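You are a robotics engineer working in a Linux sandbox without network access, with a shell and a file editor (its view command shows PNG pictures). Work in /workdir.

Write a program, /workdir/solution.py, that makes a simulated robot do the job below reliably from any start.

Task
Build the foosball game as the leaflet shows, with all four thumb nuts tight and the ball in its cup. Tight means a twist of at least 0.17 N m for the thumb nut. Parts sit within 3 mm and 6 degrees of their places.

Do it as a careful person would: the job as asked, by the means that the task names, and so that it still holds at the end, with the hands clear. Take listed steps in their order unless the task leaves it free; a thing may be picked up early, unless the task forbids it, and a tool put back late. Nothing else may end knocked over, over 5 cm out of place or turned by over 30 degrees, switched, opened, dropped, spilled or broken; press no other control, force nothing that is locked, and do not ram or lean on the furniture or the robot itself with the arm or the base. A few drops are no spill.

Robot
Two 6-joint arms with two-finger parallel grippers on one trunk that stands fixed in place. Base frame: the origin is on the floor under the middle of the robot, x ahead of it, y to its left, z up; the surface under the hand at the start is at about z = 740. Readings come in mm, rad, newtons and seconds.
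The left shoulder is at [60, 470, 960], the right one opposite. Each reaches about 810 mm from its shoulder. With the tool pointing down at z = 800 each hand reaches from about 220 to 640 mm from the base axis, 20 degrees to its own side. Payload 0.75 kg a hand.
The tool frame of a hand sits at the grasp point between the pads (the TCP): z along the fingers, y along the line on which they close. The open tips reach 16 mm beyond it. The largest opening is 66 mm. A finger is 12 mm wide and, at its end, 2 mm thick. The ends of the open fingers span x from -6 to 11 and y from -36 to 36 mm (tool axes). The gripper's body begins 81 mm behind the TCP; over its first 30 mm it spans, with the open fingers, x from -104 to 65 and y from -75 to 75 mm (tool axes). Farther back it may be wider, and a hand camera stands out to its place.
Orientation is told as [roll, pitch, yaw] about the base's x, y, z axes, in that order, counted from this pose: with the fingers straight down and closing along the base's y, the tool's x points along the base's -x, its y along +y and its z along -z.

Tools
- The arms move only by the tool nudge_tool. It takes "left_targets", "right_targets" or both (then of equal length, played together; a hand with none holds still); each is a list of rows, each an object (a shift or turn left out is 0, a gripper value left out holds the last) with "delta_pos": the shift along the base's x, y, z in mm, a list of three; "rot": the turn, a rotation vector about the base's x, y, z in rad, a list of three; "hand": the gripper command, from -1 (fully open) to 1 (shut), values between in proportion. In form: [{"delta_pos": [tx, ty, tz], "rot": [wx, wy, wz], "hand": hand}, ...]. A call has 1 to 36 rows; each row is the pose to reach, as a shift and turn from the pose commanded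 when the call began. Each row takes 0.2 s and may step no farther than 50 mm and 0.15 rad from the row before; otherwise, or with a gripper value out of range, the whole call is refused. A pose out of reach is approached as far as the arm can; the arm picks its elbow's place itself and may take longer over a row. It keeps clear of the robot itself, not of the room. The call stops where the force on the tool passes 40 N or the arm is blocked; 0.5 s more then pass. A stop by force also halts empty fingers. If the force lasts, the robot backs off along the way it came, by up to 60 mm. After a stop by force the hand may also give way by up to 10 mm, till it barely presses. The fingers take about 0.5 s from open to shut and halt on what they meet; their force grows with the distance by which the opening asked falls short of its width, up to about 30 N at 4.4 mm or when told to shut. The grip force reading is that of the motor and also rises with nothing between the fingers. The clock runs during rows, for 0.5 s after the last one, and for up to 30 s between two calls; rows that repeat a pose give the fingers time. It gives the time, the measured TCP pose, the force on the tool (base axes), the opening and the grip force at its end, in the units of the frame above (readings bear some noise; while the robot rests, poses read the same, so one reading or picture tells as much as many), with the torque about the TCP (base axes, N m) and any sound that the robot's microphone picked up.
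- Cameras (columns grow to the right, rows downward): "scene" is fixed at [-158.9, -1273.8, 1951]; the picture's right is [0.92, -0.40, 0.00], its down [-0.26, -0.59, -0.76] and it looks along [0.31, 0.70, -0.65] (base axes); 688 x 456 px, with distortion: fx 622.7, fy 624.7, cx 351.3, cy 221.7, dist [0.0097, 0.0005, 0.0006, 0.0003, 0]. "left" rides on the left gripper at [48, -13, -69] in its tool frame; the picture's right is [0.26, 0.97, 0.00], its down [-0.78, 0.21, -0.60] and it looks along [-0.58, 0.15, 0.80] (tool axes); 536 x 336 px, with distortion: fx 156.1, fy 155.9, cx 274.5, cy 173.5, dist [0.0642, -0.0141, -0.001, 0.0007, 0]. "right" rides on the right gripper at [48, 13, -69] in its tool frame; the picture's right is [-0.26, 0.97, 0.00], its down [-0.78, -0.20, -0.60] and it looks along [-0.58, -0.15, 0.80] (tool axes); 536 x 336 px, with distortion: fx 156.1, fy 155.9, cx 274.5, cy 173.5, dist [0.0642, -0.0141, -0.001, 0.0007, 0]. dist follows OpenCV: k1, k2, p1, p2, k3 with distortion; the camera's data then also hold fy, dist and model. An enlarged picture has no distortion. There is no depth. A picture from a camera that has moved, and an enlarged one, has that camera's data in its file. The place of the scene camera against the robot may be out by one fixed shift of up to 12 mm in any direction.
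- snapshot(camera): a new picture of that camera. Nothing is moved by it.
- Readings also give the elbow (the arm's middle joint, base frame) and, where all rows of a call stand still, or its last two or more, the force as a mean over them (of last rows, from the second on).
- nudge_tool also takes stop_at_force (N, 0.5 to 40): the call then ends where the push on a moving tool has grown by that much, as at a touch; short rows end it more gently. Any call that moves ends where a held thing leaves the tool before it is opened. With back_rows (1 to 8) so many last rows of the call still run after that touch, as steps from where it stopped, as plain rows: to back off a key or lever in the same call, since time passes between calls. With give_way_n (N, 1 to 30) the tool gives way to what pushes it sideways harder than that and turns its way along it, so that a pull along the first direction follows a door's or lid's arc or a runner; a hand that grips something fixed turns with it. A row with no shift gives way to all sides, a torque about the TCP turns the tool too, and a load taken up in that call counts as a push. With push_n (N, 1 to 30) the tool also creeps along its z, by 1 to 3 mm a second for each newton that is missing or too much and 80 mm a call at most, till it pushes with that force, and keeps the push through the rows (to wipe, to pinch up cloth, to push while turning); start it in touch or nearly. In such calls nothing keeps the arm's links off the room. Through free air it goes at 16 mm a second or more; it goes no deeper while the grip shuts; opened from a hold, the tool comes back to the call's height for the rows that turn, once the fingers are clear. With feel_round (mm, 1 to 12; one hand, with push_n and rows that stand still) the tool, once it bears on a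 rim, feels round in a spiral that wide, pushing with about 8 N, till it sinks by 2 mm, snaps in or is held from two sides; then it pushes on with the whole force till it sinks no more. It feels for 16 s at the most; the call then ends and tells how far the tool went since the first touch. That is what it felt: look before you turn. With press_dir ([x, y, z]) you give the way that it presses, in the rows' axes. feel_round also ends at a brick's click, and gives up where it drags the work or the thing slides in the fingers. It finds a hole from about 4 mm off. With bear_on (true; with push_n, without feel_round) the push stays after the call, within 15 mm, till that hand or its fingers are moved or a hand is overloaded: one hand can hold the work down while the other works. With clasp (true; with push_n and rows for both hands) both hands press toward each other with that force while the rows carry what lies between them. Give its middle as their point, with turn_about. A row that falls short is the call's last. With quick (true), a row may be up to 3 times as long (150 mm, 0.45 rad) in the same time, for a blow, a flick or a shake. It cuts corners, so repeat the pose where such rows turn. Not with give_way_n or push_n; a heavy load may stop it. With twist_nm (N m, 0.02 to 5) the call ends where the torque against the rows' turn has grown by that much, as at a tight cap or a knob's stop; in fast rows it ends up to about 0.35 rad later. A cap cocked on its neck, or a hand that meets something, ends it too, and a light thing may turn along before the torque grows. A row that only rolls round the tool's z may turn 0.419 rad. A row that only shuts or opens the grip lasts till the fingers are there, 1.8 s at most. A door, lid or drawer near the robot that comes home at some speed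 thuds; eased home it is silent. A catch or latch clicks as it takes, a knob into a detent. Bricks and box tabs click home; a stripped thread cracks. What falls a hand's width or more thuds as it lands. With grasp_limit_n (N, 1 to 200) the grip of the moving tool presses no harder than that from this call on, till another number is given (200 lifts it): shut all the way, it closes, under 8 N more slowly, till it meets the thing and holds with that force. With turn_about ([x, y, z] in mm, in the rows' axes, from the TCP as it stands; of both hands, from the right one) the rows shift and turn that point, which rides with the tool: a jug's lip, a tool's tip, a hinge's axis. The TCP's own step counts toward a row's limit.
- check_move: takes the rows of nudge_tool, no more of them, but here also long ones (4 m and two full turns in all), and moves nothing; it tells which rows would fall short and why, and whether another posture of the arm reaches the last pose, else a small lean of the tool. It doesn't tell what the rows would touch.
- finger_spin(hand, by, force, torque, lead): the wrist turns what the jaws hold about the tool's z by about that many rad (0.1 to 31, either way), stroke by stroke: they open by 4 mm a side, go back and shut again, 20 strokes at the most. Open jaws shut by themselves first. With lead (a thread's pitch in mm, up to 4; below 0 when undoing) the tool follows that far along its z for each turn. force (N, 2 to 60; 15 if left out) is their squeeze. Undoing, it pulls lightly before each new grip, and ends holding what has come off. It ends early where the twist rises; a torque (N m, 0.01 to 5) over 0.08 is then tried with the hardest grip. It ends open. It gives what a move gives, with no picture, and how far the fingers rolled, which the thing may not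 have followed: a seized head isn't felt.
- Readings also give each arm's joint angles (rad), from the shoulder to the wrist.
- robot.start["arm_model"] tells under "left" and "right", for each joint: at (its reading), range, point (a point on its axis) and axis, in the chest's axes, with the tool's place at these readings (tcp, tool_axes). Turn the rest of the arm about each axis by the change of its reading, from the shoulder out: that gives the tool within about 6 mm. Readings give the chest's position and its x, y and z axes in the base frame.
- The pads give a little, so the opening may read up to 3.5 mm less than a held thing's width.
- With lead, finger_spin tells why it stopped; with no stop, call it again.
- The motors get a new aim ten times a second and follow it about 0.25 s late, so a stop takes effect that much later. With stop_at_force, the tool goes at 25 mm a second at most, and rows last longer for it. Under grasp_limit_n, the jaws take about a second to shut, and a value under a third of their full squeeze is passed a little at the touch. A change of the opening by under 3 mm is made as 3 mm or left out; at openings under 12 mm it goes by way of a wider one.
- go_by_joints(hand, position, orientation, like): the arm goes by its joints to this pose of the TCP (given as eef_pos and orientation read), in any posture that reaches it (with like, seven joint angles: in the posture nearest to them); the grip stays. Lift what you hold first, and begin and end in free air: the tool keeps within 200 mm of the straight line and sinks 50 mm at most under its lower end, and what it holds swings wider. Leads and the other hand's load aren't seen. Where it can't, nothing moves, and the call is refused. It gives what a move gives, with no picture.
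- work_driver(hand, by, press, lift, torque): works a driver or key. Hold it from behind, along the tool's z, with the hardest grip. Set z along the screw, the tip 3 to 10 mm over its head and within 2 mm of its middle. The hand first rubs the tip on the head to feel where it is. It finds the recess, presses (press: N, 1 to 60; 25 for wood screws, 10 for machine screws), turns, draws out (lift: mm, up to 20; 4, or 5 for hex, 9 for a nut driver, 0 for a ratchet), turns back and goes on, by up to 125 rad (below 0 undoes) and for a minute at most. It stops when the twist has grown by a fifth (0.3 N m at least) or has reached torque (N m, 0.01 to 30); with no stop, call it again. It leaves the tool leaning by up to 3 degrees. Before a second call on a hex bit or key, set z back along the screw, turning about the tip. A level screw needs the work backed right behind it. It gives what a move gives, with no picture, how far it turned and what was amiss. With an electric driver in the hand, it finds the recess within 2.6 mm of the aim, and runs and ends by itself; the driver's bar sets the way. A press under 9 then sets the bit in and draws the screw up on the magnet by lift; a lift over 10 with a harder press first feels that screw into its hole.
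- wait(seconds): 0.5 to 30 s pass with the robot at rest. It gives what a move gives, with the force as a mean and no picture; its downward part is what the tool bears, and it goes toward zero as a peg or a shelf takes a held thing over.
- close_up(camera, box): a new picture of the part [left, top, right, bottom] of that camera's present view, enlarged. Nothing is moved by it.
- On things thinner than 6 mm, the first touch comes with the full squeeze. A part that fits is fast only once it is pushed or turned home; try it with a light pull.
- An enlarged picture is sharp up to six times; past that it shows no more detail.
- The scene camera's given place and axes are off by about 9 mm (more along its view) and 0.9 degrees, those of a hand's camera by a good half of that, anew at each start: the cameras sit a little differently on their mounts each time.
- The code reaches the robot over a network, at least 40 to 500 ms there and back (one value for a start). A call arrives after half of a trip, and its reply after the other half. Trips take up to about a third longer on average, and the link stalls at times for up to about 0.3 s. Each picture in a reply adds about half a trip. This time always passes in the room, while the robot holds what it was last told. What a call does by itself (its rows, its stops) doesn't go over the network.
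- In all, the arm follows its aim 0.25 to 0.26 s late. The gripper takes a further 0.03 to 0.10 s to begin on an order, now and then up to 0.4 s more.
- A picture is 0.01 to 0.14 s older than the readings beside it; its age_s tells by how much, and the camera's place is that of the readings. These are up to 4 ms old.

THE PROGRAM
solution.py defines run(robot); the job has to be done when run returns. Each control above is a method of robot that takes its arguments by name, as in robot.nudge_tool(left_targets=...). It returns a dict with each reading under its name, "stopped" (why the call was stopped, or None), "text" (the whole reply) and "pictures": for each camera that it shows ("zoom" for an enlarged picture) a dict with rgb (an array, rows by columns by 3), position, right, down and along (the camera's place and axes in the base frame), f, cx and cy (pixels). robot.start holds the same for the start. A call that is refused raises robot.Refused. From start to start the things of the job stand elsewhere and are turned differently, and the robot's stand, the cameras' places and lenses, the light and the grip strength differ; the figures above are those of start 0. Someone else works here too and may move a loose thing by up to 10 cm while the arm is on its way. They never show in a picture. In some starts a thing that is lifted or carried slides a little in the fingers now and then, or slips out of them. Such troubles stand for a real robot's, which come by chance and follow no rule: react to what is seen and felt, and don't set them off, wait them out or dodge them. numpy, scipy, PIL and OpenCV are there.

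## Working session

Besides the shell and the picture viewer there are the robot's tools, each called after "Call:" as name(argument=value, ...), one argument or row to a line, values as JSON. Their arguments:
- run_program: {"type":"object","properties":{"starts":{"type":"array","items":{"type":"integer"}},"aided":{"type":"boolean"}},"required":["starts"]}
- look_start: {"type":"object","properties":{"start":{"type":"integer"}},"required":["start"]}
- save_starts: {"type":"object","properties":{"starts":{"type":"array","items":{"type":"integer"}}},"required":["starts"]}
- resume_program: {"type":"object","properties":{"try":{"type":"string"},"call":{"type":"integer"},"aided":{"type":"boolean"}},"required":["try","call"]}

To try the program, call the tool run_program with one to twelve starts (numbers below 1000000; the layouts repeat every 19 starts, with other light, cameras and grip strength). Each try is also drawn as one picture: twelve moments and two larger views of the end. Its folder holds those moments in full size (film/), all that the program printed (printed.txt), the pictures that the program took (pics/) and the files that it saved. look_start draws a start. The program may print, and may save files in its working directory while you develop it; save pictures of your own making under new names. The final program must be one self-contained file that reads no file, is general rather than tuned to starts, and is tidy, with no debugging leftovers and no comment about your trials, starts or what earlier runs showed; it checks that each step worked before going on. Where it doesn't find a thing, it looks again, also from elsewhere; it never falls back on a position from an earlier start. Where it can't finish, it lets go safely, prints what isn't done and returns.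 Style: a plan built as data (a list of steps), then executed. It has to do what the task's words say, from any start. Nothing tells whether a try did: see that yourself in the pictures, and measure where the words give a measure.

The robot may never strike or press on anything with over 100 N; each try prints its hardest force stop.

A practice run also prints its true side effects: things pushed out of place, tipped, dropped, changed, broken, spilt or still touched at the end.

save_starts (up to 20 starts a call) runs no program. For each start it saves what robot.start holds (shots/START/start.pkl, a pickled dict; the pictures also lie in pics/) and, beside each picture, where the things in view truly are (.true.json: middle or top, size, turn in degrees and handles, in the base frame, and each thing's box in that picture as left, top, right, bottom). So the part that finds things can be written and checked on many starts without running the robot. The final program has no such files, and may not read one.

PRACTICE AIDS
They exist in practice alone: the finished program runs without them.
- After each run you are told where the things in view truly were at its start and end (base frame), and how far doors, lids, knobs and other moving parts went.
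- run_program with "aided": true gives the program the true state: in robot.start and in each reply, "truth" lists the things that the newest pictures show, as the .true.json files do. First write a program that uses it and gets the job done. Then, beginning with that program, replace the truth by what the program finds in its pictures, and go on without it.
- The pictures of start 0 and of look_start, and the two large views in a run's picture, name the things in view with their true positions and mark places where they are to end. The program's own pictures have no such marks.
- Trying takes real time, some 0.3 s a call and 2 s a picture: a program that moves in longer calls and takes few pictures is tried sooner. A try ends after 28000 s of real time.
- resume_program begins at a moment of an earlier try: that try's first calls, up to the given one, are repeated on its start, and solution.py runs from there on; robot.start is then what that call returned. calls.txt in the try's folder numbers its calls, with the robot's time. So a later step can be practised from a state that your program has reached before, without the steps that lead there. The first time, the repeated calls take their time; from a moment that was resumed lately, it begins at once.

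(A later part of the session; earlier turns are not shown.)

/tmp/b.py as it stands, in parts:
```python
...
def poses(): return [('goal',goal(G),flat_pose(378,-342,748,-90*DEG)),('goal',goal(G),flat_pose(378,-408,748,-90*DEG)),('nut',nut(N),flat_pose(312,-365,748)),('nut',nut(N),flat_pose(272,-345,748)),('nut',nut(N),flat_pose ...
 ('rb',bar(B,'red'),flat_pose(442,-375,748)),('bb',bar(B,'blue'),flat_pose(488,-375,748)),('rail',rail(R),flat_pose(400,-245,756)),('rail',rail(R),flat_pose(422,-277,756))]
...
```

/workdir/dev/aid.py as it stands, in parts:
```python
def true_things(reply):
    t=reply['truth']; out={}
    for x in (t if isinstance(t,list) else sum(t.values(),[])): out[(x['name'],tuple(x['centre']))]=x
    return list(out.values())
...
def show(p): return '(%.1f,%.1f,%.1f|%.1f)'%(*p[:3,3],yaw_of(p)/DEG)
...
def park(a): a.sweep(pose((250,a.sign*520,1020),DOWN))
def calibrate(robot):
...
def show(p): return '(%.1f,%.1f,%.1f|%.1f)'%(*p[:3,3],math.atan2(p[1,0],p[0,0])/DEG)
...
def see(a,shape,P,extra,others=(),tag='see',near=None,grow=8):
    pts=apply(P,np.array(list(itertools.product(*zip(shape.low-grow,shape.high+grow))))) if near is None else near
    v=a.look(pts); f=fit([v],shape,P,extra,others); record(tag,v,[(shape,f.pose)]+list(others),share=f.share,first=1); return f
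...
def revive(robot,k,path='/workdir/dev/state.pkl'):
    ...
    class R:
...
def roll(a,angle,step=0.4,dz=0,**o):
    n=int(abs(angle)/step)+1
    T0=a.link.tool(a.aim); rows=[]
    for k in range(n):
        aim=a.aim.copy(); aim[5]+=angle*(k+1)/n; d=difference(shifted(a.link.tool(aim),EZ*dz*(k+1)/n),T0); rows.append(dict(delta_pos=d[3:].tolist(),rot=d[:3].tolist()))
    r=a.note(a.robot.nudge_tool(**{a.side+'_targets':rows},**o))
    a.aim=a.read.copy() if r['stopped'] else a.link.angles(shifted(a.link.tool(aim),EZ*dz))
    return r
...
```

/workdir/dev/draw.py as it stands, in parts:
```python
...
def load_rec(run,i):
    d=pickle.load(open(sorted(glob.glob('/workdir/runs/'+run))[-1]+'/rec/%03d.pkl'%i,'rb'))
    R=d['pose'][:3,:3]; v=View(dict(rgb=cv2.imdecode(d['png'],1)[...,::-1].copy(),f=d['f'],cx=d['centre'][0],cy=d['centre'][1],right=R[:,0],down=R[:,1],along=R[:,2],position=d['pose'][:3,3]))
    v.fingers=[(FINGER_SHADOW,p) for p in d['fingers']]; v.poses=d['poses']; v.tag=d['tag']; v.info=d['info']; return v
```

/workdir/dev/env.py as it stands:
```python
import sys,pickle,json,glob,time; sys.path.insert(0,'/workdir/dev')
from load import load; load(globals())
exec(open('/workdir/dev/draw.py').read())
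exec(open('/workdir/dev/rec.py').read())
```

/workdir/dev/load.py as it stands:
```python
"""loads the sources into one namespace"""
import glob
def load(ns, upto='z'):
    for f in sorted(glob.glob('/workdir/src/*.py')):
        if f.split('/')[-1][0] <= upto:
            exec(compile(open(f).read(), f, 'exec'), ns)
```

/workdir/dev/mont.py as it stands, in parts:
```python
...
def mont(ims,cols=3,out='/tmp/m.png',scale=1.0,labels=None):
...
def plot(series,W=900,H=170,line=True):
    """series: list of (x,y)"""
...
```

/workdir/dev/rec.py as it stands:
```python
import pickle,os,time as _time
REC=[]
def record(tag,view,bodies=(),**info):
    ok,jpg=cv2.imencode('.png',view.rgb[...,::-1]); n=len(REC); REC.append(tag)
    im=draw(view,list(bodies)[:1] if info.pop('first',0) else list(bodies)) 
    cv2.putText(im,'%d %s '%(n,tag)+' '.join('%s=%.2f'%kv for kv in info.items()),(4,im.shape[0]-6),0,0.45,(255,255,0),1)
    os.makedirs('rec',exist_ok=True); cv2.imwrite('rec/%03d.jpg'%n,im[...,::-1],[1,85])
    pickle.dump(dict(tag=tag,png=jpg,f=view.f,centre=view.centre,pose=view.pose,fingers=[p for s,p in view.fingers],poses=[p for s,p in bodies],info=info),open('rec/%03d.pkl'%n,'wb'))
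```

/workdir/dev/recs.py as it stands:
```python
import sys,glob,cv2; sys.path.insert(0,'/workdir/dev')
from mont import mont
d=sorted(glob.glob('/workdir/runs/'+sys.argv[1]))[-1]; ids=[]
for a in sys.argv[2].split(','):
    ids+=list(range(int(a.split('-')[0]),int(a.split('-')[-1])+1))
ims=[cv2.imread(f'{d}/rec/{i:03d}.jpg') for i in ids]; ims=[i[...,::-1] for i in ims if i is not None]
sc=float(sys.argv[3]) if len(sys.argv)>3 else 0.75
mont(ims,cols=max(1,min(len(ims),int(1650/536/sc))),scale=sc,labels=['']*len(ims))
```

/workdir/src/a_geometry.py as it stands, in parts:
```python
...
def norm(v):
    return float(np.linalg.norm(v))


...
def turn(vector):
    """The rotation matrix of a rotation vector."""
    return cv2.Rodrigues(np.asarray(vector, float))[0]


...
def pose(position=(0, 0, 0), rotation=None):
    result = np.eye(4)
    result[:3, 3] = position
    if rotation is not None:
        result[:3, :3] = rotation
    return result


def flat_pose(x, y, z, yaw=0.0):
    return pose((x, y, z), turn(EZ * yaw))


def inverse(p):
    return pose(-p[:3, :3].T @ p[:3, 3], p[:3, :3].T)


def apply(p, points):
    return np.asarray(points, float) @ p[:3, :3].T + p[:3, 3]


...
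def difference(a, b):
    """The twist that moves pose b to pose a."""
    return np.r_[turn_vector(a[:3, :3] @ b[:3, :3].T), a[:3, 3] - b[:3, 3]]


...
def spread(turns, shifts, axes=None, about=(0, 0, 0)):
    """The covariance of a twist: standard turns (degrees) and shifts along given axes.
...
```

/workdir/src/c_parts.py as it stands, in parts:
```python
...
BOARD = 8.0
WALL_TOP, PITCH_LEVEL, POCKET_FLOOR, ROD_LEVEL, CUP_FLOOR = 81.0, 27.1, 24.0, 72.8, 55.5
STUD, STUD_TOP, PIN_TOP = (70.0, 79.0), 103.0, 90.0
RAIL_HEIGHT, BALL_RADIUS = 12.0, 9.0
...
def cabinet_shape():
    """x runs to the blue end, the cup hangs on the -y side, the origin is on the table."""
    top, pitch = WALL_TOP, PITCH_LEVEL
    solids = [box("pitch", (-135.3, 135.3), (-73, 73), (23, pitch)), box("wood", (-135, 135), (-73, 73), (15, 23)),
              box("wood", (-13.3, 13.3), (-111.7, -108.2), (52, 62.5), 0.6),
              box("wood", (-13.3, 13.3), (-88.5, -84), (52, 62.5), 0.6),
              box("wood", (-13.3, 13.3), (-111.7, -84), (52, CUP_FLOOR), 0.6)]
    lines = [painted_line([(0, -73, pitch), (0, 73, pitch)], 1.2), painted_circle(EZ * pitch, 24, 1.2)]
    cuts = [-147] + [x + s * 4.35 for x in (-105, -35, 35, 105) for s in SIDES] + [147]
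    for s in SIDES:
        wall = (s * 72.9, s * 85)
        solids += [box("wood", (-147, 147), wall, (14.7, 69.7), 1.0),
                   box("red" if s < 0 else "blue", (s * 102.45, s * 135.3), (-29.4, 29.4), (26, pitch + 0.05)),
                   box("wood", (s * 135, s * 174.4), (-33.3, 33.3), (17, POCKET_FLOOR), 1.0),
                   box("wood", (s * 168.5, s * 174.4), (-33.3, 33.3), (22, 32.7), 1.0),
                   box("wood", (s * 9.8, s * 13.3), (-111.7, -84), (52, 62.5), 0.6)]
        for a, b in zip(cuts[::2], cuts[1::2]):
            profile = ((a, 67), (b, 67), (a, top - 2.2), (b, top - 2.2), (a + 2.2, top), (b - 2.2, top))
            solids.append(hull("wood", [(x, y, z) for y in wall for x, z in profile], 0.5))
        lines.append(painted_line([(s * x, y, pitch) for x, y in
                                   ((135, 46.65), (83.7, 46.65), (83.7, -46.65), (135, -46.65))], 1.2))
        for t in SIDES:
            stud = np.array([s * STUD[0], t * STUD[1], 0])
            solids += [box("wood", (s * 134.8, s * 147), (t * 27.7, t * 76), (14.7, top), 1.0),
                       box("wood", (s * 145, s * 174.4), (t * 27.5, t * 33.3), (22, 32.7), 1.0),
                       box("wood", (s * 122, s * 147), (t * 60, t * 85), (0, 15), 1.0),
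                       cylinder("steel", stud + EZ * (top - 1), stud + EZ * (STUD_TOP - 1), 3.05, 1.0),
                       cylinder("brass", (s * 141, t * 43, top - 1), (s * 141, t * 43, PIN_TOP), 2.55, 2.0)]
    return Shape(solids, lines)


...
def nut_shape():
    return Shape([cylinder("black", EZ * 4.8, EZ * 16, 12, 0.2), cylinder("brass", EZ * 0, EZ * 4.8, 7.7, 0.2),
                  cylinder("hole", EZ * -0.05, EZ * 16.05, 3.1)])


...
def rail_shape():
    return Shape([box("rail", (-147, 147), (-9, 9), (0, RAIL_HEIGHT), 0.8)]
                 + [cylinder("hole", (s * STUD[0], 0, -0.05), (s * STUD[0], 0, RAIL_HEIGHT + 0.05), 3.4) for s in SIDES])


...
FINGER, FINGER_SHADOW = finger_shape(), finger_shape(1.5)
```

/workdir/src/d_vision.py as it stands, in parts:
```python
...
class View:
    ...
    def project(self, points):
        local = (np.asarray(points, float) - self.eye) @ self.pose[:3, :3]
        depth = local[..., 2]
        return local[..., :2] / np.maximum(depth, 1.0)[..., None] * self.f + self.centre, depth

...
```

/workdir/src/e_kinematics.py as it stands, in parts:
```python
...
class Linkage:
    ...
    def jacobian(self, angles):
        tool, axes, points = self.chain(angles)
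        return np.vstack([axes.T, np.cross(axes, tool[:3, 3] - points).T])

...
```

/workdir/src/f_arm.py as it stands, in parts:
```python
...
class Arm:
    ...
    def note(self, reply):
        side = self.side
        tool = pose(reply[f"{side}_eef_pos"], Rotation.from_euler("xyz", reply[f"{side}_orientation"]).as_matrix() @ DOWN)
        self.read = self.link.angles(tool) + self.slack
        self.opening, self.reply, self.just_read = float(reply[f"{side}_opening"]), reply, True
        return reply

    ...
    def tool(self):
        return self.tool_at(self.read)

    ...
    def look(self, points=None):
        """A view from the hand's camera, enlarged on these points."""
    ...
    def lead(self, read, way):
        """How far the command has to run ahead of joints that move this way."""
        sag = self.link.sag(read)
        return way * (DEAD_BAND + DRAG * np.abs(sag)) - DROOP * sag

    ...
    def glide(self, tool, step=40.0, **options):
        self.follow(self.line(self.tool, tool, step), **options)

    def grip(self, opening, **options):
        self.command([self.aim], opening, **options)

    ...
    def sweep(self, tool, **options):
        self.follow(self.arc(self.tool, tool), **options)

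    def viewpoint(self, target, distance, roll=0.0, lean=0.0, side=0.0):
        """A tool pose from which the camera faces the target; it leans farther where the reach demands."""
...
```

Call:
resume_program(
  try="020_start7",
  call=105,
)

```text
start 7: the program ran to its end; ended at 241 s after 54 calls; force stops 0; side effects: none; picture: runs/021_start7/film.png
truly, at the start (base frame, mm): foosball cabinet middle [420.0, -17.0, 791.0], turned -90.0 degrees; red keeper rod middle [370.0, 399.0, 787.0], turned -93.0 degrees; blue forward rod middle [413.0, 343.0, 787.0], turned 87.0 degrees; red forward rod middle [364.0, 294.0, 787.0], turned -93.0 degrees; blue keeper rod middle [407.0, 238.0, 787.0], turned 87.0 degrees; side rail middle [400.0, -243.0, 762.0], turned 0.0 degrees; goal middle [378.0, -340.0, 773.0], turned -90.0 degrees; red score bar middle [442.0, -373.0, 760.0], turned 0.0 degrees; side rail middle [422.0, -275.0, 762.0], turned 0.0 degrees; goal middle [378.0, -406.0, 773.0], turned -90.0 degrees; blue score bar middle [488.0, -373.0, 760.0], turned 0.0 degrees; yellow ball middle [535.0, -370.0, 758.0], turned -90.0 degrees; thumb nut middle [272.0, -342.0, 756.0], turned -90.0 degrees; thumb nut middle [273.0, -454.0, 748.0], turned 12.0 degrees; thumb nut middle [533.0, -438.0, 756.0], turned 117.0 degrees; thumb nut middle [312.0, -362.0, 756.0], turned 71.0 degrees
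truly, at the end (base frame, mm): foosball cabinet middle [440.0, -12.0, 791.0], turned -82.0 degrees; red keeper rod middle [370.0, 399.0, 787.0], turned -93.0 degrees; blue forward rod middle [413.0, 343.0, 787.0], turned 87.0 degrees; red forward rod middle [364.0, 294.0, 787.0], turned -93.0 degrees; blue keeper rod middle [407.0, 238.0, 787.0], turned 87.0 degrees; side rail middle [376.0, -20.0, 828.0], turned 97.0 degrees; goal middle [377.0, -341.0, 773.0], turned -90.0 degrees; red score bar middle [441.0, -373.0, 760.0], turned 0.0 degrees; side rail middle [421.0, -276.0, 762.0], turned 0.0 degrees; goal middle [377.0, -407.0, 773.0], turned -90.0 degrees; blue score bar middle [487.0, -373.0, 760.0], turned 0.0 degrees; thumb nut middle [385.0, -90.0, 842.0], turned -22.0 degrees; thumb nut middle [273.0, -454.0, 748.0], turned 12.0 degrees; thumb nut middle [311.0, -363.0, 756.0], turned 72.0 degrees; foosball parts board middle [399.0, -331.0, 748.0], turned -90.0 degrees; rod board middle [389.0, 319.0, 769.0], turned -93.0 degrees
shut roll -2.89 [ 0.7  0.7 -1.8] [2.2, 4.1, -0.5] 0.03 22.6  
turn roll 2.78 [ 0.5 -0.5 -2.7] [-2.4, -2.3, -0.4] 0.07 22.6  
turn roll 2.80 [ 1.4 -1.  -3.2] [1.4, 0.9, 0.8] 0.0 21.4  
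turn roll 2.79 [ 0.3  0.4 -3.8] [0.4, -1.2, -0.1] 0.05 21.4  
turn roll 2.80 [-0.1  0.1 -4.8] [1.6, 0.9, -0.1] 0.08 21.4  
turn roll 2.79 [ 1.2  0.8 -7.4] [-2.8, -4.5, -0.2] -0.01 21.8  
turn roll 2.80 [ 0.8  0.7 -8.4] [2.1, 2.6, 0.5] 0.13 22.2  
turn roll 2.77 [-3.1 -2.8 -8.2] [-0.8, 1.9, -1.6] 0.1 0.0 stopped in row 15 (right hand): the held thing left the tool; the commanded pose is now th 
stopped in row 15 (right hand): the held thing left the tool; the commanded pose is now the measured one
again roll -2.89 [ -3.4  -4.  -14.2] [6.7, 10.5, -4.0] 0.04 0.0  
step roll -2.86 [ -2.8  -3.5 -14.1] [2.9, 6.0, -4.1] 0.0 0.0  
step roll -2.83 [ -2.2  -2.9 -14. ] [7.2, 7.8, -2.4] -0.06 0.0  
step roll -2.81 [ -2.6  -3.7 -13.9] [4.4, 6.6, -4.0] 0.09 0.0  
step roll -2.77 [ -2.1  -3.  -13.7] [6.2, 7.5, -2.8] 0.0 0.0  
step roll -2.75 [ -2.3  -3.8 -13.5] [0.5, 0.9, -4.5] 0.08 0.0  
step roll -2.71 [ -2.4  -2.6 -13.5] [7.6, 11.2, -2.3] -0.01 0.0  
step roll -2.68 [ -1.8  -2.7 -13.4] [2.6, 2.6, -4.3] -0.03 0.0  
step roll -2.66 [ -2.2  -3.3 -13.4] [-0.7, 2.5, -3.7] 0.0 0.0  
nut (71.9,-79.1,94.1|-0.0)
```

```bash
cd /workdir; cat > /tmp/k.py <<'E'
exec(open('/workdir/dev/env.py').read())
s0=pickle.load(open('/workdir/shots/7/start.pkl','rb')); a=Arm(type('R',(),{'start':s0})(),'right'); L=pickle.load(open('/workdir/dev/log.pkl','rb'))
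D=[];T=[];S=[]
for aim,read,F,M,j in L:
    J=a.link.jacobian(read); D.append(aim-read); T.append(-J.T@np.r_[M,np.array(F)/1000]); S.append(a.link.sag(read))
D=np.array(D);T=np.array(T); D=(D+np.pi)%(2*np.pi)-np.pi
ims=[plot([(D[-14:,k]/DEG,T[-14:,k]),(D[:20,k]/DEG,T[:20,k])],W=500,H=220,line=False) for k in range(6)]
mont(ims,3); print(np.mean(S,0))
E
python3 /tmp/k.py; cat runs/021_start7/calls.txt | sed -n 106,140p | tr '\n' ';'
```

```text
[ 0.    0.7   0.31  0.   -0.01  0.  ]
106 154.7 s nudge_tool;107 158.3 s nudge_tool;108 159.3 s nudge_tool;109 163.0 s nudge_tool;110 164.0 s nudge_tool;111 167.6 s nudge_tool;112 168.6 s nudge_tool;113 172.4 s nudge_tool;114 173.4 s nudge_tool;115 177.0 s nudge_tool;116 178.0 s nudge_tool;117 181.6 s nudge_tool;118 182.6 s nudge_tool;119 186.2 s nudge_tool;120 187.2 s nudge_tool;121 190.9 s nudge_tool;122 191.9 s nudge_tool;123 195.5 s nudge_tool;124 196.3 s nudge_tool;125 199.9 s nudge_tool;126 200.9 s nudge_tool;127 204.7 s nudge_tool;128 205.7 s nudge_tool;129 209.4 s nudge_tool;130 210.4 s nudge_tool;131 214.8 s nudge_tool;132 215.8 s nudge_tool;133 219.4 s nudge_tool;134 220.4 s nudge_tool;135 221.2 s nudge_tool;136 222.0 s nudge_tool;137 222.8 s nudge_tool;138 223.6 s nudge_tool;139 224.4 s nudge_tool;140 225.2 s nudge_tool;
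```

View /tmp/m.png

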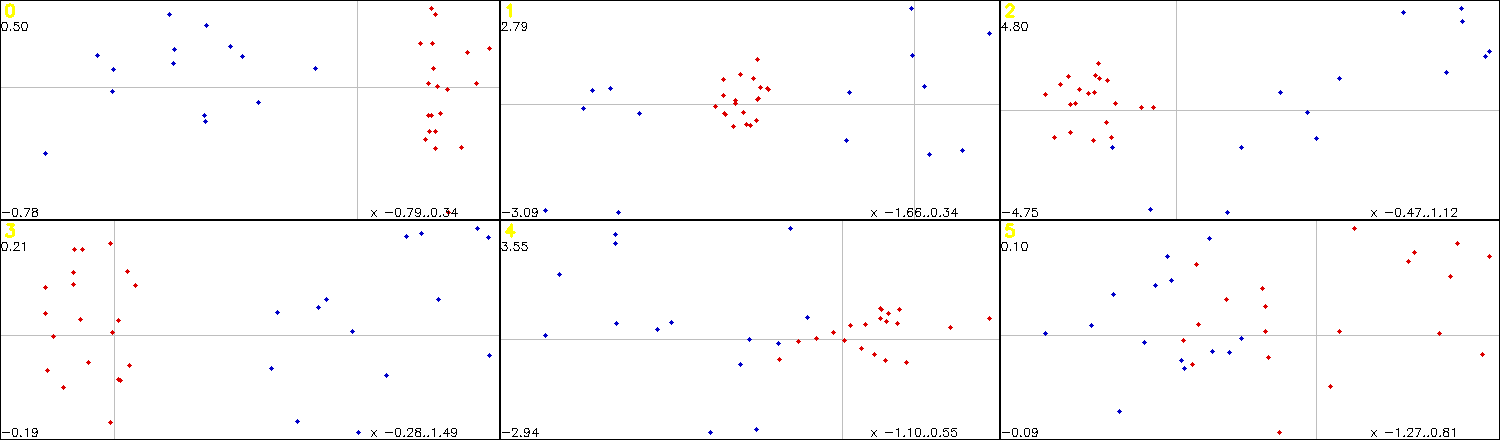

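```bash
cd /workdir; cat > solution.py <<'E'
exec(open('/workdir/dev/env.py').read()); exec(open('/workdir/dev/aid.py').read())
RAIL,NUT=rail_shape(),nut_shape()
def run(robot):
    arms,C,H=revive(robot,7,'/workdir/dev/state3.pkl'); a=arms[1]; rail=(RAIL,C@flat_pose(0,-79,82,0)); log=[]
    a.aim=a.read+a.lead(a.read,np.zeros(6))
    def rel(): return (inverse(C)@a.tool@H)[:3,3]-(70,-79,103)
    def s(tag):
        r=a.reply
        print(tag,'roll %.2f lag %.1f'%(a.read[5],(a.aim[5]-a.read[5])/DEG),rel().round(1),r['right_moment'][2],r['right_opening'],(r['stopped'] or '')[:90],r.get('sound',''))
    f=see(a,NUT,C@pose((71,-80,94)),spread((3,3,0),(2,2,3)),[rail],grow=20); print('nut',show(inverse(C)@f.pose),'in tool',(inverse(a.tool)@f.pose)[:3,3])
    a.grip(0); s('shut')
    for k in range(22):
        T0=a.link.tool(a.aim); a.aim[5]+=0.14; d=difference(a.link.tool(a.aim),T0); row=dict(delta_pos=d[3:].tolist(),rot=d[:3].tolist())
        r=a.note(robot.nudge_tool(right_targets=[row]*4)); s('')
        if r['stopped']: break
    print([t for t in true_things(robot.snapshot(camera='right')) if 'nut' in t['name']][:1])
E
```

```text
(no output)
```

Call:
resume_program(
  try="021_start7",
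  call=129,
  aided=true,
)

```text
start 7: the program ran to its end; ended at 242 s after 25 calls; force stops 0; side effects: mg nut0 is still touched; picture: runs/022_start7/film.png
truly, at the start (base frame, mm): foosball cabinet middle [420.0, -17.0, 791.0], turned -90.0 degrees; red keeper rod middle [370.0, 399.0, 787.0], turned -93.0 degrees; blue forward rod middle [413.0, 343.0, 787.0], turned 87.0 degrees; red forward rod middle [364.0, 294.0, 787.0], turned -93.0 degrees; blue keeper rod middle [407.0, 238.0, 787.0], turned 87.0 degrees; side rail middle [400.0, -243.0, 762.0], turned 0.0 degrees; goal middle [378.0, -340.0, 773.0], turned -90.0 degrees; red score bar middle [442.0, -373.0, 760.0], turned 0.0 degrees; side rail middle [422.0, -275.0, 762.0], turned 0.0 degrees; goal middle [378.0, -406.0, 773.0], turned -90.0 degrees; blue score bar middle [488.0, -373.0, 760.0], turned 0.0 degrees; yellow ball middle [535.0, -370.0, 758.0], turned -90.0 degrees; thumb nut middle [272.0, -342.0, 756.0], turned -90.0 degrees; thumb nut middle [273.0, -454.0, 748.0], turned 12.0 degrees; thumb nut middle [533.0, -438.0, 756.0], turned 117.0 degrees; thumb nut middle [312.0, -362.0, 756.0], turned 71.0 degrees
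truly, at the end (base frame, mm): foosball cabinet middle [418.0, -18.0, 791.0], turned -90.0 degrees; red keeper rod middle [370.0, 399.0, 787.0], turned -93.0 degrees; blue forward rod middle [413.0, 343.0, 787.0], turned 87.0 degrees; red forward rod middle [364.0, 294.0, 787.0], turned -93.0 degrees; blue keeper rod middle [407.0, 238.0, 787.0], turned 87.0 degrees; side rail middle [354.0, -18.0, 828.0], turned 90.0 degrees; goal middle [377.0, -341.0, 773.0], turned -90.0 degrees; red score bar middle [441.0, -373.0, 760.0], turned 0.0 degrees; side rail middle [421.0, -276.0, 762.0], turned 0.0 degrees; goal middle [377.0, -407.0, 773.0], turned -90.0 degrees; blue score bar middle [487.0, -373.0, 760.0], turned 0.0 degrees; yellow ball middle [534.0, -370.0, 758.0], turned -90.0 degrees; thumb nut middle [353.0, -89.0, 842.0], turned 29.0 degrees; thumb nut middle [273.0, -454.0, 748.0], turned 12.0 degrees; thumb nut middle [311.0, -363.0, 756.0], turned 72.0 degrees; foosball parts board middle [399.0, -331.0, 748.0], turned -90.0 degrees
nut (73.8,-79.8,94.9|-0.0) in tool [-2.34  0.88 17.83]
shut roll -2.89 lag 0.4 [ 1.6  1.1 -8.3] 0.06 22.2  
 roll -2.77 lag 1.5 [ 1.8  1.3 -8.3] 0.1 22.2  
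 roll -2.62 lag 1.0 [ 2.1  1.8 -8.4] 0.0 22.2  
 roll -2.49 lag 1.1 [ 2.4  1.9 -8.4] -0.01 22.2  
 roll -2.35 lag 1.2 [ 2.9  1.9 -8.6] 0.1 22.2  
 roll -2.21 lag 1.2 [ 3.2  2.1 -8.6] 0.09 22.2  
 roll -2.07 lag 1.5 [ 3.6  2.1 -8.5] 0.09 22.2  
 roll -1.93 lag 1.3 [ 3.9  2.1 -8.5] 0.08 22.2  
 roll -1.79 lag 1.1 [ 4.4  1.7 -8.6] 0.09 22.2  
 roll -1.65 lag 1.4 [ 4.7  1.5 -8.6] 0.12 22.2  
 roll -1.51 lag 1.4 [ 5.3  1.7 -8.7] 0.15 22.2  
 roll -1.37 lag 1.3 [ 5.6  1.4 -8.7] 0.0 22.2  
 roll -1.24 lag 1.6 [ 5.6  1.3 -8.7] 0.11 22.2  
 roll -1.09 lag 1.5 [ 5.6  1.  -8.7] 0.06 22.2  
 roll -0.95 lag 1.3 [ 5.6  0.8 -8.7] 0.04 22.2  
 roll -0.81 lag 1.3 [ 5.7  0.4 -8.8] 0.01 22.2  
 roll -0.66 lag 0.9 [ 5.5  0.2 -8.8] 0.07 21.8  
 roll -0.52 lag 0.9 [ 5.4 -0.3 -9. ] 0.05 21.8  
 roll -0.38 lag 0.8 [ 5.1 -0.6 -9. ] 0.04 21.8  
 roll -0.24 lag 0.8 [ 4.6 -0.9 -9.1] 0.03 21.8  
 roll -0.09 lag 0.4 [ 4.4 -1.3 -9.1] 0.02 21.8  
 roll 0.04 lag 0.7 [ 4.7 -1.8 -9. ] 0.02 21.8  
 roll 0.18 lag 0.7 [ 4.5 -2.1 -9.1] 0.05 21.8  
[{'name': 'thumb nut', 'centre': [353.0, -89.0, 842.0], 'size': [24.0, 24.0, 16.0], 'yaw': 29.0, 'tilt': 0, 'foot_top_z': [834.0, 850.0]}]
```

```bash
cd /workdir; cat > solution.py <<'E'
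exec(open('/workdir/dev/env.py').read()); exec(open('/workdir/dev/aid.py').read())
RAIL,NUT=rail_shape(),nut_shape()
def run(robot):
    arms,C,H=revive(robot,7,'/workdir/dev/state3.pkl'); a=arms[1]; rail=(RAIL,C@flat_pose(0,-79,82,0)); log=[]
    a.aim=a.read+a.lead(a.read,np.zeros(6))
    def rel(): return (inverse(C)@a.tool@H)[:3,3]-(70,-79,103)
    def s(tag):
        r=a.reply
        print(tag,'%.2f lag %.1f'%(a.read[5],(a.aim[5]-a.read[5])/DEG),rel().round(1),r['right_moment'][2],r['right_opening'],(r['stopped'] or '')[:90],r.get('sound',''))
    a.grip(33); roll(a,-1.5-a.read[5]); P=C@pose((73,-80,94))
    for k in range(3):
        P=see(a,NUT,P,spread((1,1,0),(2,2,2)),[rail],grow=20).pose; e=(inverse(a.tool)@P)[:3,3]; print('in tool',e)
        if norm(e[:2])<0.7: break
        a.glide(a.tool@pose(e-(0,0,17.5)),2)
    a.grip(0); s('shut')
    for k in range(26):
        T0=a.link.tool(a.aim); a.aim[5]+=0.14; d=difference(a.link.tool(a.aim),T0); row=dict(delta_pos=d[3:].tolist(),rot=d[:3].tolist())
        r=a.note(robot.nudge_tool(right_targets=[row]*4)); s('')
        if r['stopped']: break
    print([t['yaw'] for t in true_things(robot.snapshot(camera='right')) if 'nut' in t['name']][:1])
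E
```

```text
(no output)
```

Call:
resume_program(
  try="022_start7",
  call=153,
  aided=true,
)

```text
start 7: the program ran to its end; ended at 272 s after 26 calls; force stops 0; side effects: none; picture: runs/023_start7/film.png
truly, at the start (base frame, mm): foosball cabinet middle [420.0, -17.0, 791.0], turned -90.0 degrees; red keeper rod middle [370.0, 399.0, 787.0], turned -93.0 degrees; blue forward rod middle [413.0, 343.0, 787.0], turned 87.0 degrees; red forward rod middle [364.0, 294.0, 787.0], turned -93.0 degrees; blue keeper rod middle [407.0, 238.0, 787.0], turned 87.0 degrees; side rail middle [400.0, -243.0, 762.0], turned 0.0 degrees; goal middle [378.0, -340.0, 773.0], turned -90.0 degrees; red score bar middle [442.0, -373.0, 760.0], turned 0.0 degrees; side rail middle [422.0, -275.0, 762.0], turned 0.0 degrees; goal middle [378.0, -406.0, 773.0], turned -90.0 degrees; blue score bar middle [488.0, -373.0, 760.0], turned 0.0 degrees; yellow ball middle [535.0, -370.0, 758.0], turned -90.0 degrees; thumb nut middle [272.0, -342.0, 756.0], turned -90.0 degrees; thumb nut middle [273.0, -454.0, 748.0], turned 12.0 degrees; thumb nut middle [533.0, -438.0, 756.0], turned 117.0 degrees; thumb nut middle [312.0, -362.0, 756.0], turned 71.0 degrees
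truly, at the end (base frame, mm): foosball cabinet middle [427.0, -14.0, 791.0], turned -89.0 degrees; red keeper rod middle [370.0, 399.0, 787.0], turned -93.0 degrees; blue forward rod middle [413.0, 343.0, 787.0], turned 87.0 degrees; red forward rod middle [364.0, 294.0, 787.0], turned -93.0 degrees; blue keeper rod middle [407.0, 238.0, 787.0], turned 87.0 degrees; side rail middle [362.0, -14.0, 828.0], turned 90.0 degrees; goal middle [377.0, -341.0, 773.0], turned -90.0 degrees; red score bar middle [441.0, -373.0, 760.0], turned 0.0 degrees; side rail middle [421.0, -276.0, 762.0], turned 0.0 degrees; goal middle [377.0, -407.0, 773.0], turned -90.0 degrees; blue score bar middle [487.0, -373.0, 760.0], turned 0.0 degrees; yellow ball middle [534.0, -370.0, 758.0], turned -90.0 degrees; thumb nut middle [362.0, -85.0, 842.0], turned -30.0 degrees; thumb nut middle [273.0, -454.0, 748.0], turned 12.0 degrees; thumb nut middle [532.0, -438.0, 756.0], turned 118.0 degrees; thumb nut middle [311.0, -363.0, 756.0], turned 72.0 degrees
in tool [ 0.33 -0.91 18.95]
in tool [ 0.49  1.03 15.76]
in tool [ 0.63  0.01 16.44]
shut -1.51 lag -0.3 [  2.7  -2.3 -10.4] -0.09 21.4  
 -1.37 lag 0.0 [  2.6  -2.2 -10.4] 0.08 21.4  
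 -1.23 lag 0.0 [  2.6  -2.2 -10.4] 0.11 21.4  
 -1.10 lag 0.3 [  2.6  -2.1 -10.4] 0.09 21.4  
 -0.96 lag 0.4 [  2.6  -2.  -10.4] 0.08 21.4  
 -0.83 lag 0.8 [  2.6  -2.  -10.4] 0.13 21.4  
 -0.70 lag 1.5 [  2.6  -1.8 -10.4] 0.25 21.4  
 -0.57 lag 1.9 [  2.7  -1.7 -10.4] 0.36 21.8  
 -0.42 lag 1.5 [  4.3  -1.7 -10.3] 0.37 22.6  
 -0.27 lag 0.9 [  4.   -3.2 -10.3] 0.29 22.6  
 -0.13 lag 1.0 [  4.   -4.5 -10.5] 0.22 22.2  
 0.02 lag 0.3 [  3.4  -5.6 -10.5] 0.17 21.1  
 0.15 lag 0.8 [  2.9  -6.6 -10.4] 0.24 21.1  
 0.27 lag 2.0 [  1.9  -6.8 -10.5] 0.44 20.7  
 0.45 lag -0.1 [  1.6  -7.7 -10.6] 0.1 19.5  
 0.59 lag -0.2 [  1.1  -9.2 -10.4] 0.13 17.6  
 0.73 lag -0.1 [  1.7  -8.2 -10.5] 0.16 16.0  
 0.88 lag -0.9 [  2.1 -10.   -9.6] 0.02 0.0 stopped in row 4 (right hand): the held thing left the tool; the commanded pose is now the 
[-30.0]
```

```bash
cd /workdir; python3 - <<'E'
s=open('src/c_parts.py').read()
for a,b in [("81.0, 27.1, 24.0, 72.8, 55.5","82.0, 28.0, 25.0, 73.7, 56.4"),("103.0, 90.0","103.0, 91.0"),("(23, pitch)","(24, pitch)"),("(15, 23)","(16, 24)"),("(52, 62.5)","(53, 63.5)"),("(52, CUP_FLOOR)","(53, CUP_FLOOR)"),
 ("(14.7, 69.7)","(15.6, 70.6)"),("(26, pitch + 0.05)","(27, pitch + 0.05)"),("(17, POCKET_FLOOR)","(18, POCKET_FLOOR)"),("(22, 32.7)","(23, 33.6)"),("(a, 67), (b, 67)","(a, 68), (b, 68)"),("(14.7, top)","(15.6, top)"),("(0, 15), 1.0","(0, 16), 1.0"),("(STUD_TOP - 1), 3.05","STUD_TOP, 3.05"),("16.05, 3.1)","16.05, 3.25)")]:
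    assert a in s,a; s=s.replace(a,b)
open('src/c_parts.py','w').write(s)
E
cat > solution.py <<'E'
exec(open('/workdir/dev/env.py').read()); exec(open('/workdir/dev/aid.py').read())
def run(robot):
    arms,c=calibrate(robot); C=c.cabinet; L,R=arms; seen={}
    def note():
        for t in true_things(robot.snapshot(camera='scene'))+true_things(robot.snapshot(camera='left'))+true_things(robot.snapshot(camera='right')):
            if 'board' in t['name'] or 'leaf' in t['name']: seen[t['name']]=t
    for a,t in((R,(400,-330,745)),(L,(400,330,745))):
        t=np.array(t,float)
        for roll,lean in((0,-20),(120,0)):
            T=a.viewpoint(t,330,roll*DEG,lean*DEG); a.sweep(T); record('all',a.look())
            for dx in(-90,90):
                record('part',a.look(t+np.array(list(itertools.product((dx-110,dx+110),(-160,160),(0,30))))))
        park(a)
    # the right gripper seen by the left camera
    T=pose((330,-90,960),DOWN); R.sweep(T); L.sweep(pose((300,230,1080),turn(EZ*-1.57)@turn(-EY*0.6)@DOWN)); box_=np.array(list(itertools.product((-110,110),(-80,80),(-230,20))))
    for roll in(0,1.57,3.14):
        R.sweep(pose(T[:3,3],turn(EZ*(roll))@DOWN)); record('hand',L.look(apply(R.tool,box_)),[(FINGER,R.tool@pose(EY*33))])
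    park(R); L.sweep(pose((330,100,1100),turn(EZ*-2.6)@DOWN)); record('plate',L.look()); park(L)
    pickle.dump(([(x.errors,x.error_doubt,x.aim,x.slack,x.given_mount) for x in arms],C,np.eye(4)),open('/workdir/dev/state.pkl','wb'))
    robot.wait(seconds=0.5); note(); print(seen)
E
```

```text
(no output)
```

Call:
run_program(
  starts=[0],
  aided=true,
)

```text
start 0: the program ran to its end; ended at 117 s after 72 calls; force stops 0; side effects: none; picture: runs/024_start0/film.png
truly, at the start (base frame, mm): foosball cabinet middle [446.0, -6.0, 791.0], turned -179.0 degrees; red keeper rod middle [369.0, 383.0, 787.0], turned -90.0 degrees; blue forward rod middle [403.0, 444.0, 771.0], turned -79.0 degrees; red forward rod middle [369.0, 278.0, 787.0], turned -90.0 degrees; blue keeper rod middle [415.0, 225.0, 787.0], turned 90.0 degrees; side rail middle [468.0, -196.0, 746.0], turned 1.0 degrees; goal middle [378.0, -340.0, 773.0], turned -90.0 degrees; red score bar middle [442.0, -373.0, 760.0], turned 0.0 degrees; side rail middle [400.0, -287.0, 762.0], turned 0.0 degrees; goal middle [378.0, -406.0, 773.0], turned -90.0 degrees; blue score bar middle [488.0, -373.0, 760.0], turned 0.0 degrees; yellow ball middle [535.0, -370.0, 758.0], turned -90.0 degrees; thumb nut middle [308.0, -450.0, 750.0], turned -9.0 degrees; thumb nut middle [272.0, -398.0, 756.0], turned -90.0 degrees; thumb nut middle [317.0, -342.0, 756.0], turned -90.0 degrees; thumb nut middle [543.0, -448.0, 751.0], turned 123.0 degrees
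truly, at the end (base frame, mm): foosball cabinet middle [446.0, -6.0, 791.0], turned -179.0 degrees; red keeper rod middle [369.0, 383.0, 787.0], turned -90.0 degrees; blue forward rod middle [403.0, 444.0, 771.0], turned -79.0 degrees; red forward rod middle [369.0, 278.0, 787.0], turned -90.0 degrees; blue keeper rod middle [415.0, 225.0, 787.0], turned 90.0 degrees; side rail middle [468.0, -196.0, 746.0], turned 1.0 degrees; goal middle [378.0, -340.0, 773.0], turned -90.0 degrees; red score bar middle [442.0, -373.0, 760.0], turned 0.0 degrees; side rail middle [400.0, -287.0, 762.0], turned 0.0 degrees; goal middle [378.0, -406.0, 773.0], turned -90.0 degrees; blue score bar middle [488.0, -373.0, 760.0], turned 0.0 degrees; yellow ball middle [535.0, -370.0, 758.0], turned -90.0 degrees; thumb nut middle [308.0, -450.0, 750.0], turned -9.0 degrees; thumb nut middle [272.0, -398.0, 756.0], turned -90.0 degrees; thumb nut middle [317.0, -342.0, 756.0], turned -90.0 degrees; thumb nut middle [543.0, -448.0, 751.0], turned 123.0 degrees
{}
```

```bash
cd /workdir; ls runs/024_start0/rec | wc -l; python3 dev/recs.py 024_start0 16-24 1.0
```

```text
64
```

View /tmp/m.png

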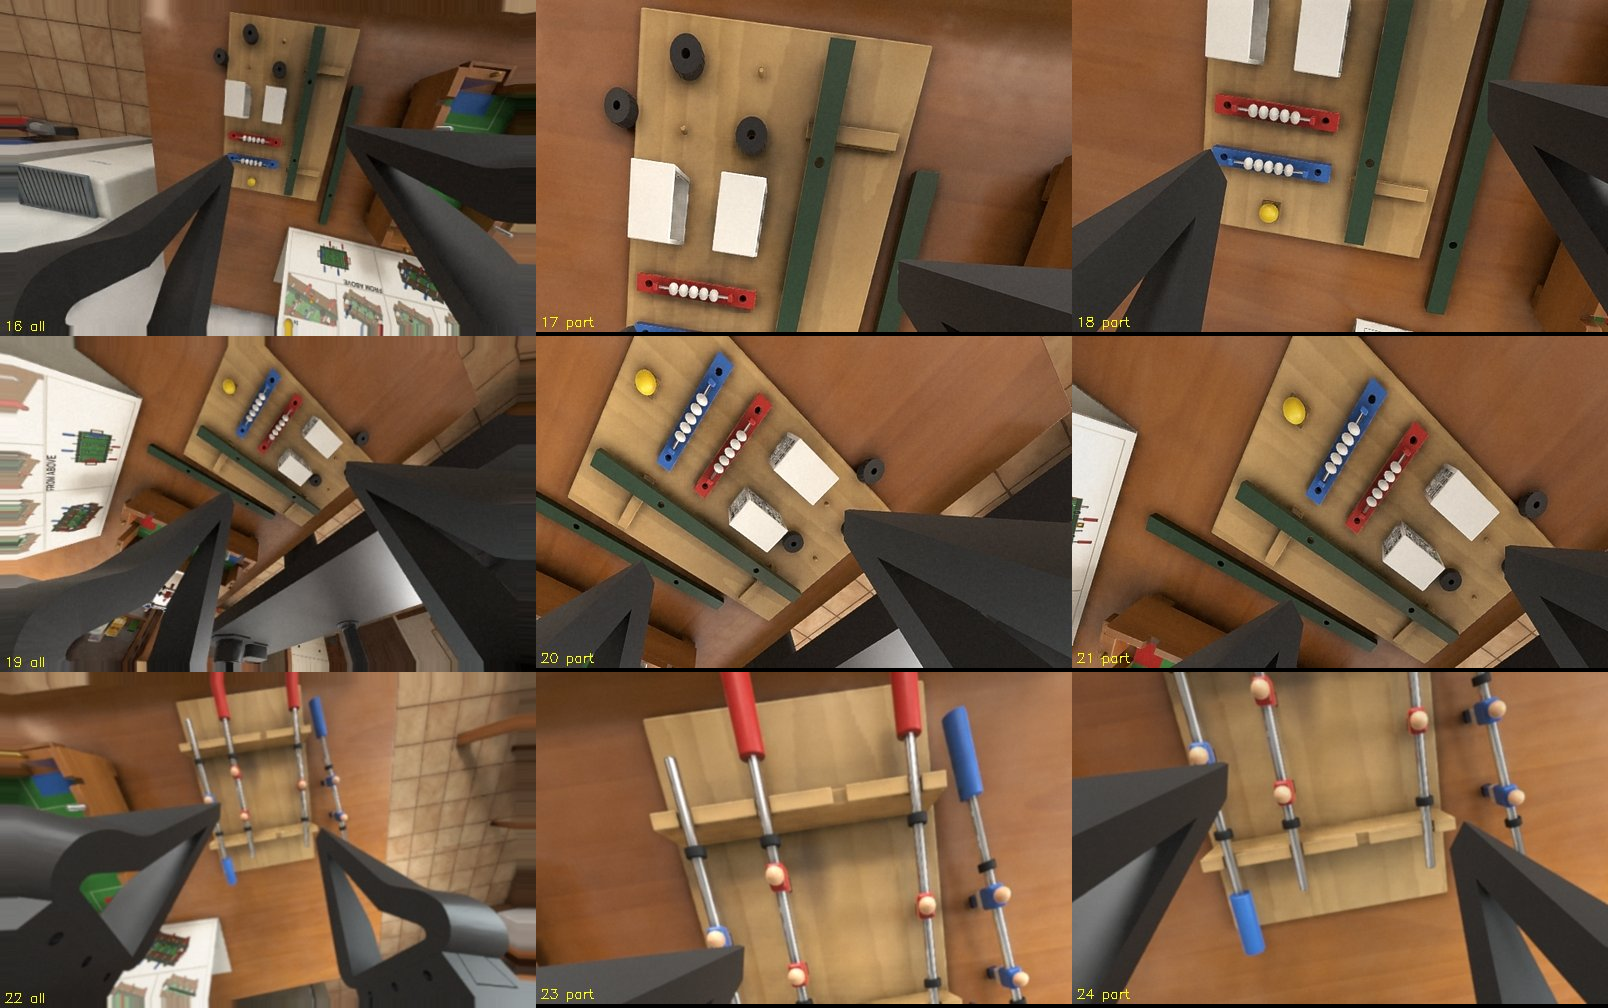

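```bash
cd /workdir; python3 dev/recs.py 024_start0 28-31 1.4; sed -n 1,173p dev/dims.py | grep -n -A14 "^def rack\|^def tray"
```

```text
165:def rack(d):
166-    g=type('g',(),d)
167-    S=[box('board',(-g.a,g.a),(-g.b,g.b),(0,8),1)]
168-    for s in(-1,1):
169-        S.append(box('board',(s*(g.x-g.t),s*(g.x+g.t)),(-g.l,g.l),(7,g.h),1))
170-    return Shape(S)
171:def tray(d):
172-    g=type('g',(),d)
173-    return Shape([box('board',(-g.a,g.a),(-g.b,g.b),(0,8),1)]+[box('board',(s*(g.x-g.t),s*(g.x+g.t)),(g.y0,g.y1),(7,16),.7) for s in(-1,1)])
```

View /tmp/m.png

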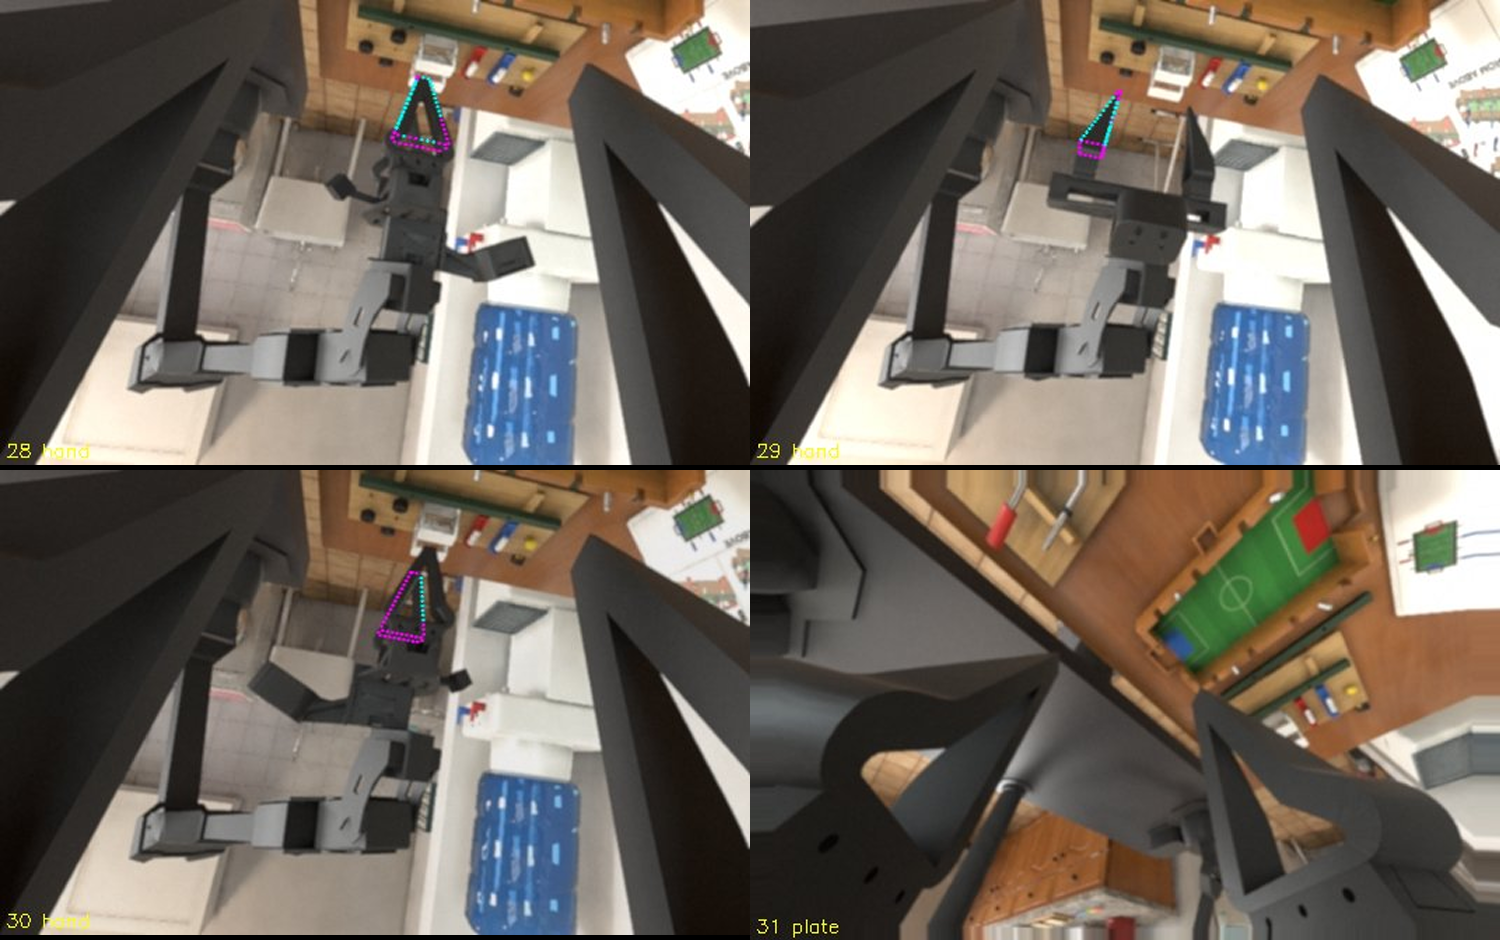

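```bash
cd /workdir; cat > /tmp/g.py <<'E'
exec(open('/workdir/dev/env.py').read())
def ortho(v,O,u,w,us,ws,s=2.2):
    U,W=np.meshgrid(np.arange(us[0],us[1],1/s),np.arange(ws[0],ws[1],1/s)); px=v.project(O+U[...,None]*u+W[...,None]*w)[0].astype(np.float32)
    im=cv2.remap(v.rgb,px[...,0],px[...,1],cv2.INTER_CUBIC); im=(255*(im/255.)**0.6).astype(np.uint8)
    for a in range(-400,900,20):
        if us[0]<a<us[1]: x=int((a-us[0])*s); im[::3,x]=(0,255,255); cv2.putText(im,str(a),(x-10,10),0,.33,(255,255,0))
        if ws[0]<a<ws[1]: y=int((a-ws[0])*s); im[y,::3]=(0,255,255); cv2.putText(im,str(a),(0,y),0,.33,(255,255,0))
    return im
ims=[]
for i,ax in((28,0),(29,1),(30,0)):
    v=load_rec('024_start0',i); T=v.poses[0]@pose(-EY*33); ims.append(ortho(v,T[:3,3],T[:3,ax],T[:3,2],(-150,100) if ax==0 else (-110,110),(-240,30)))
mont(ims,3,labels=['']*3)
E
python3 /tmp/g.py
```

```text
(no output)
```

View /tmp/m.png

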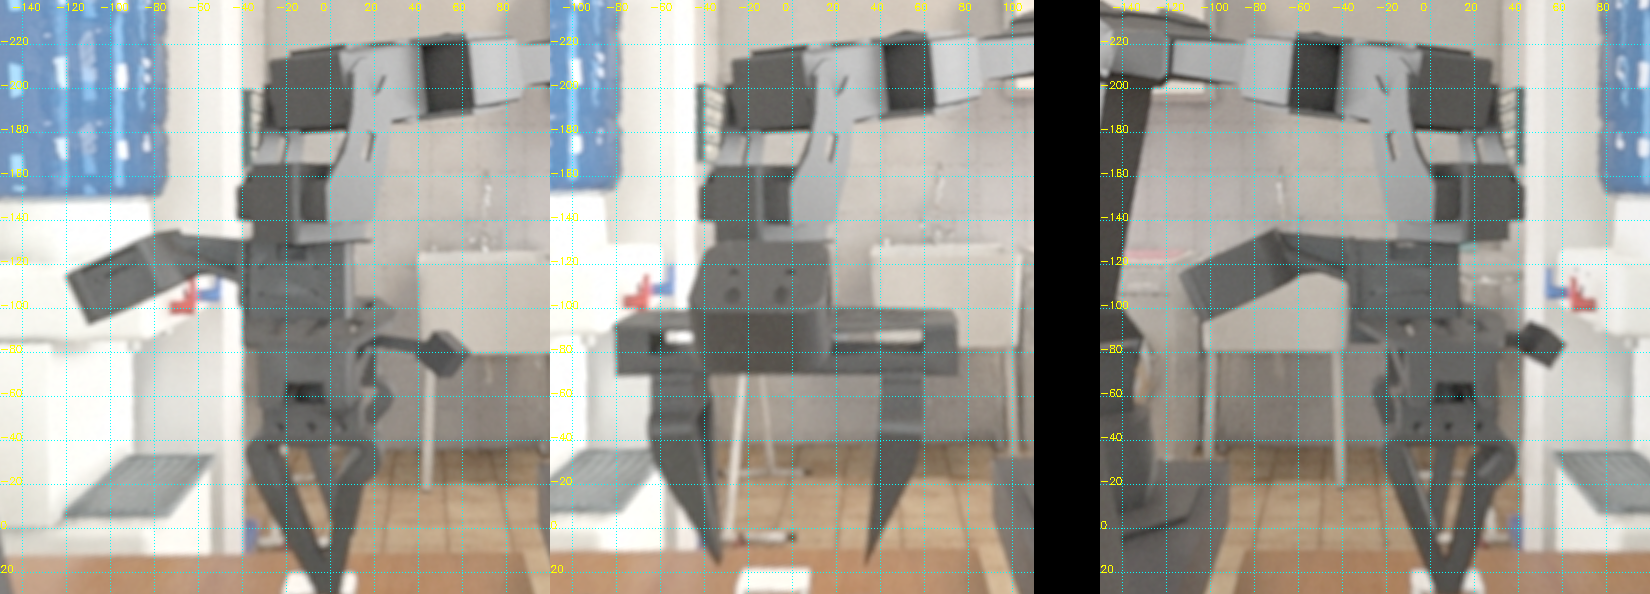

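```bash
cd /workdir; python3 - <<'E'
s=open('/tmp/g.py').read(); open('/workdir/dev/ortho.py','w').write(s[s.index('def ortho'):s.index('ims=[]')])
E
cat > /tmp/g.py <<'E'
exec(open('/workdir/dev/env.py').read()); exec(open('/workdir/dev/ortho.py').read())
ims=[]
for i,z,c in((17,748,(400,-330)),(18,748,(400,-330)),(23,798,(392,304)),(24,798,(392,304))):
    v=load_rec('024_start0',i); ims.append(ortho(v,np.array([*c,z]),EX,-EY,(-175,175),(-125,125),2.3))
mont(ims,2,labels=['']*4)
E
python3 /tmp/g.py
```

```text
(no output)
```

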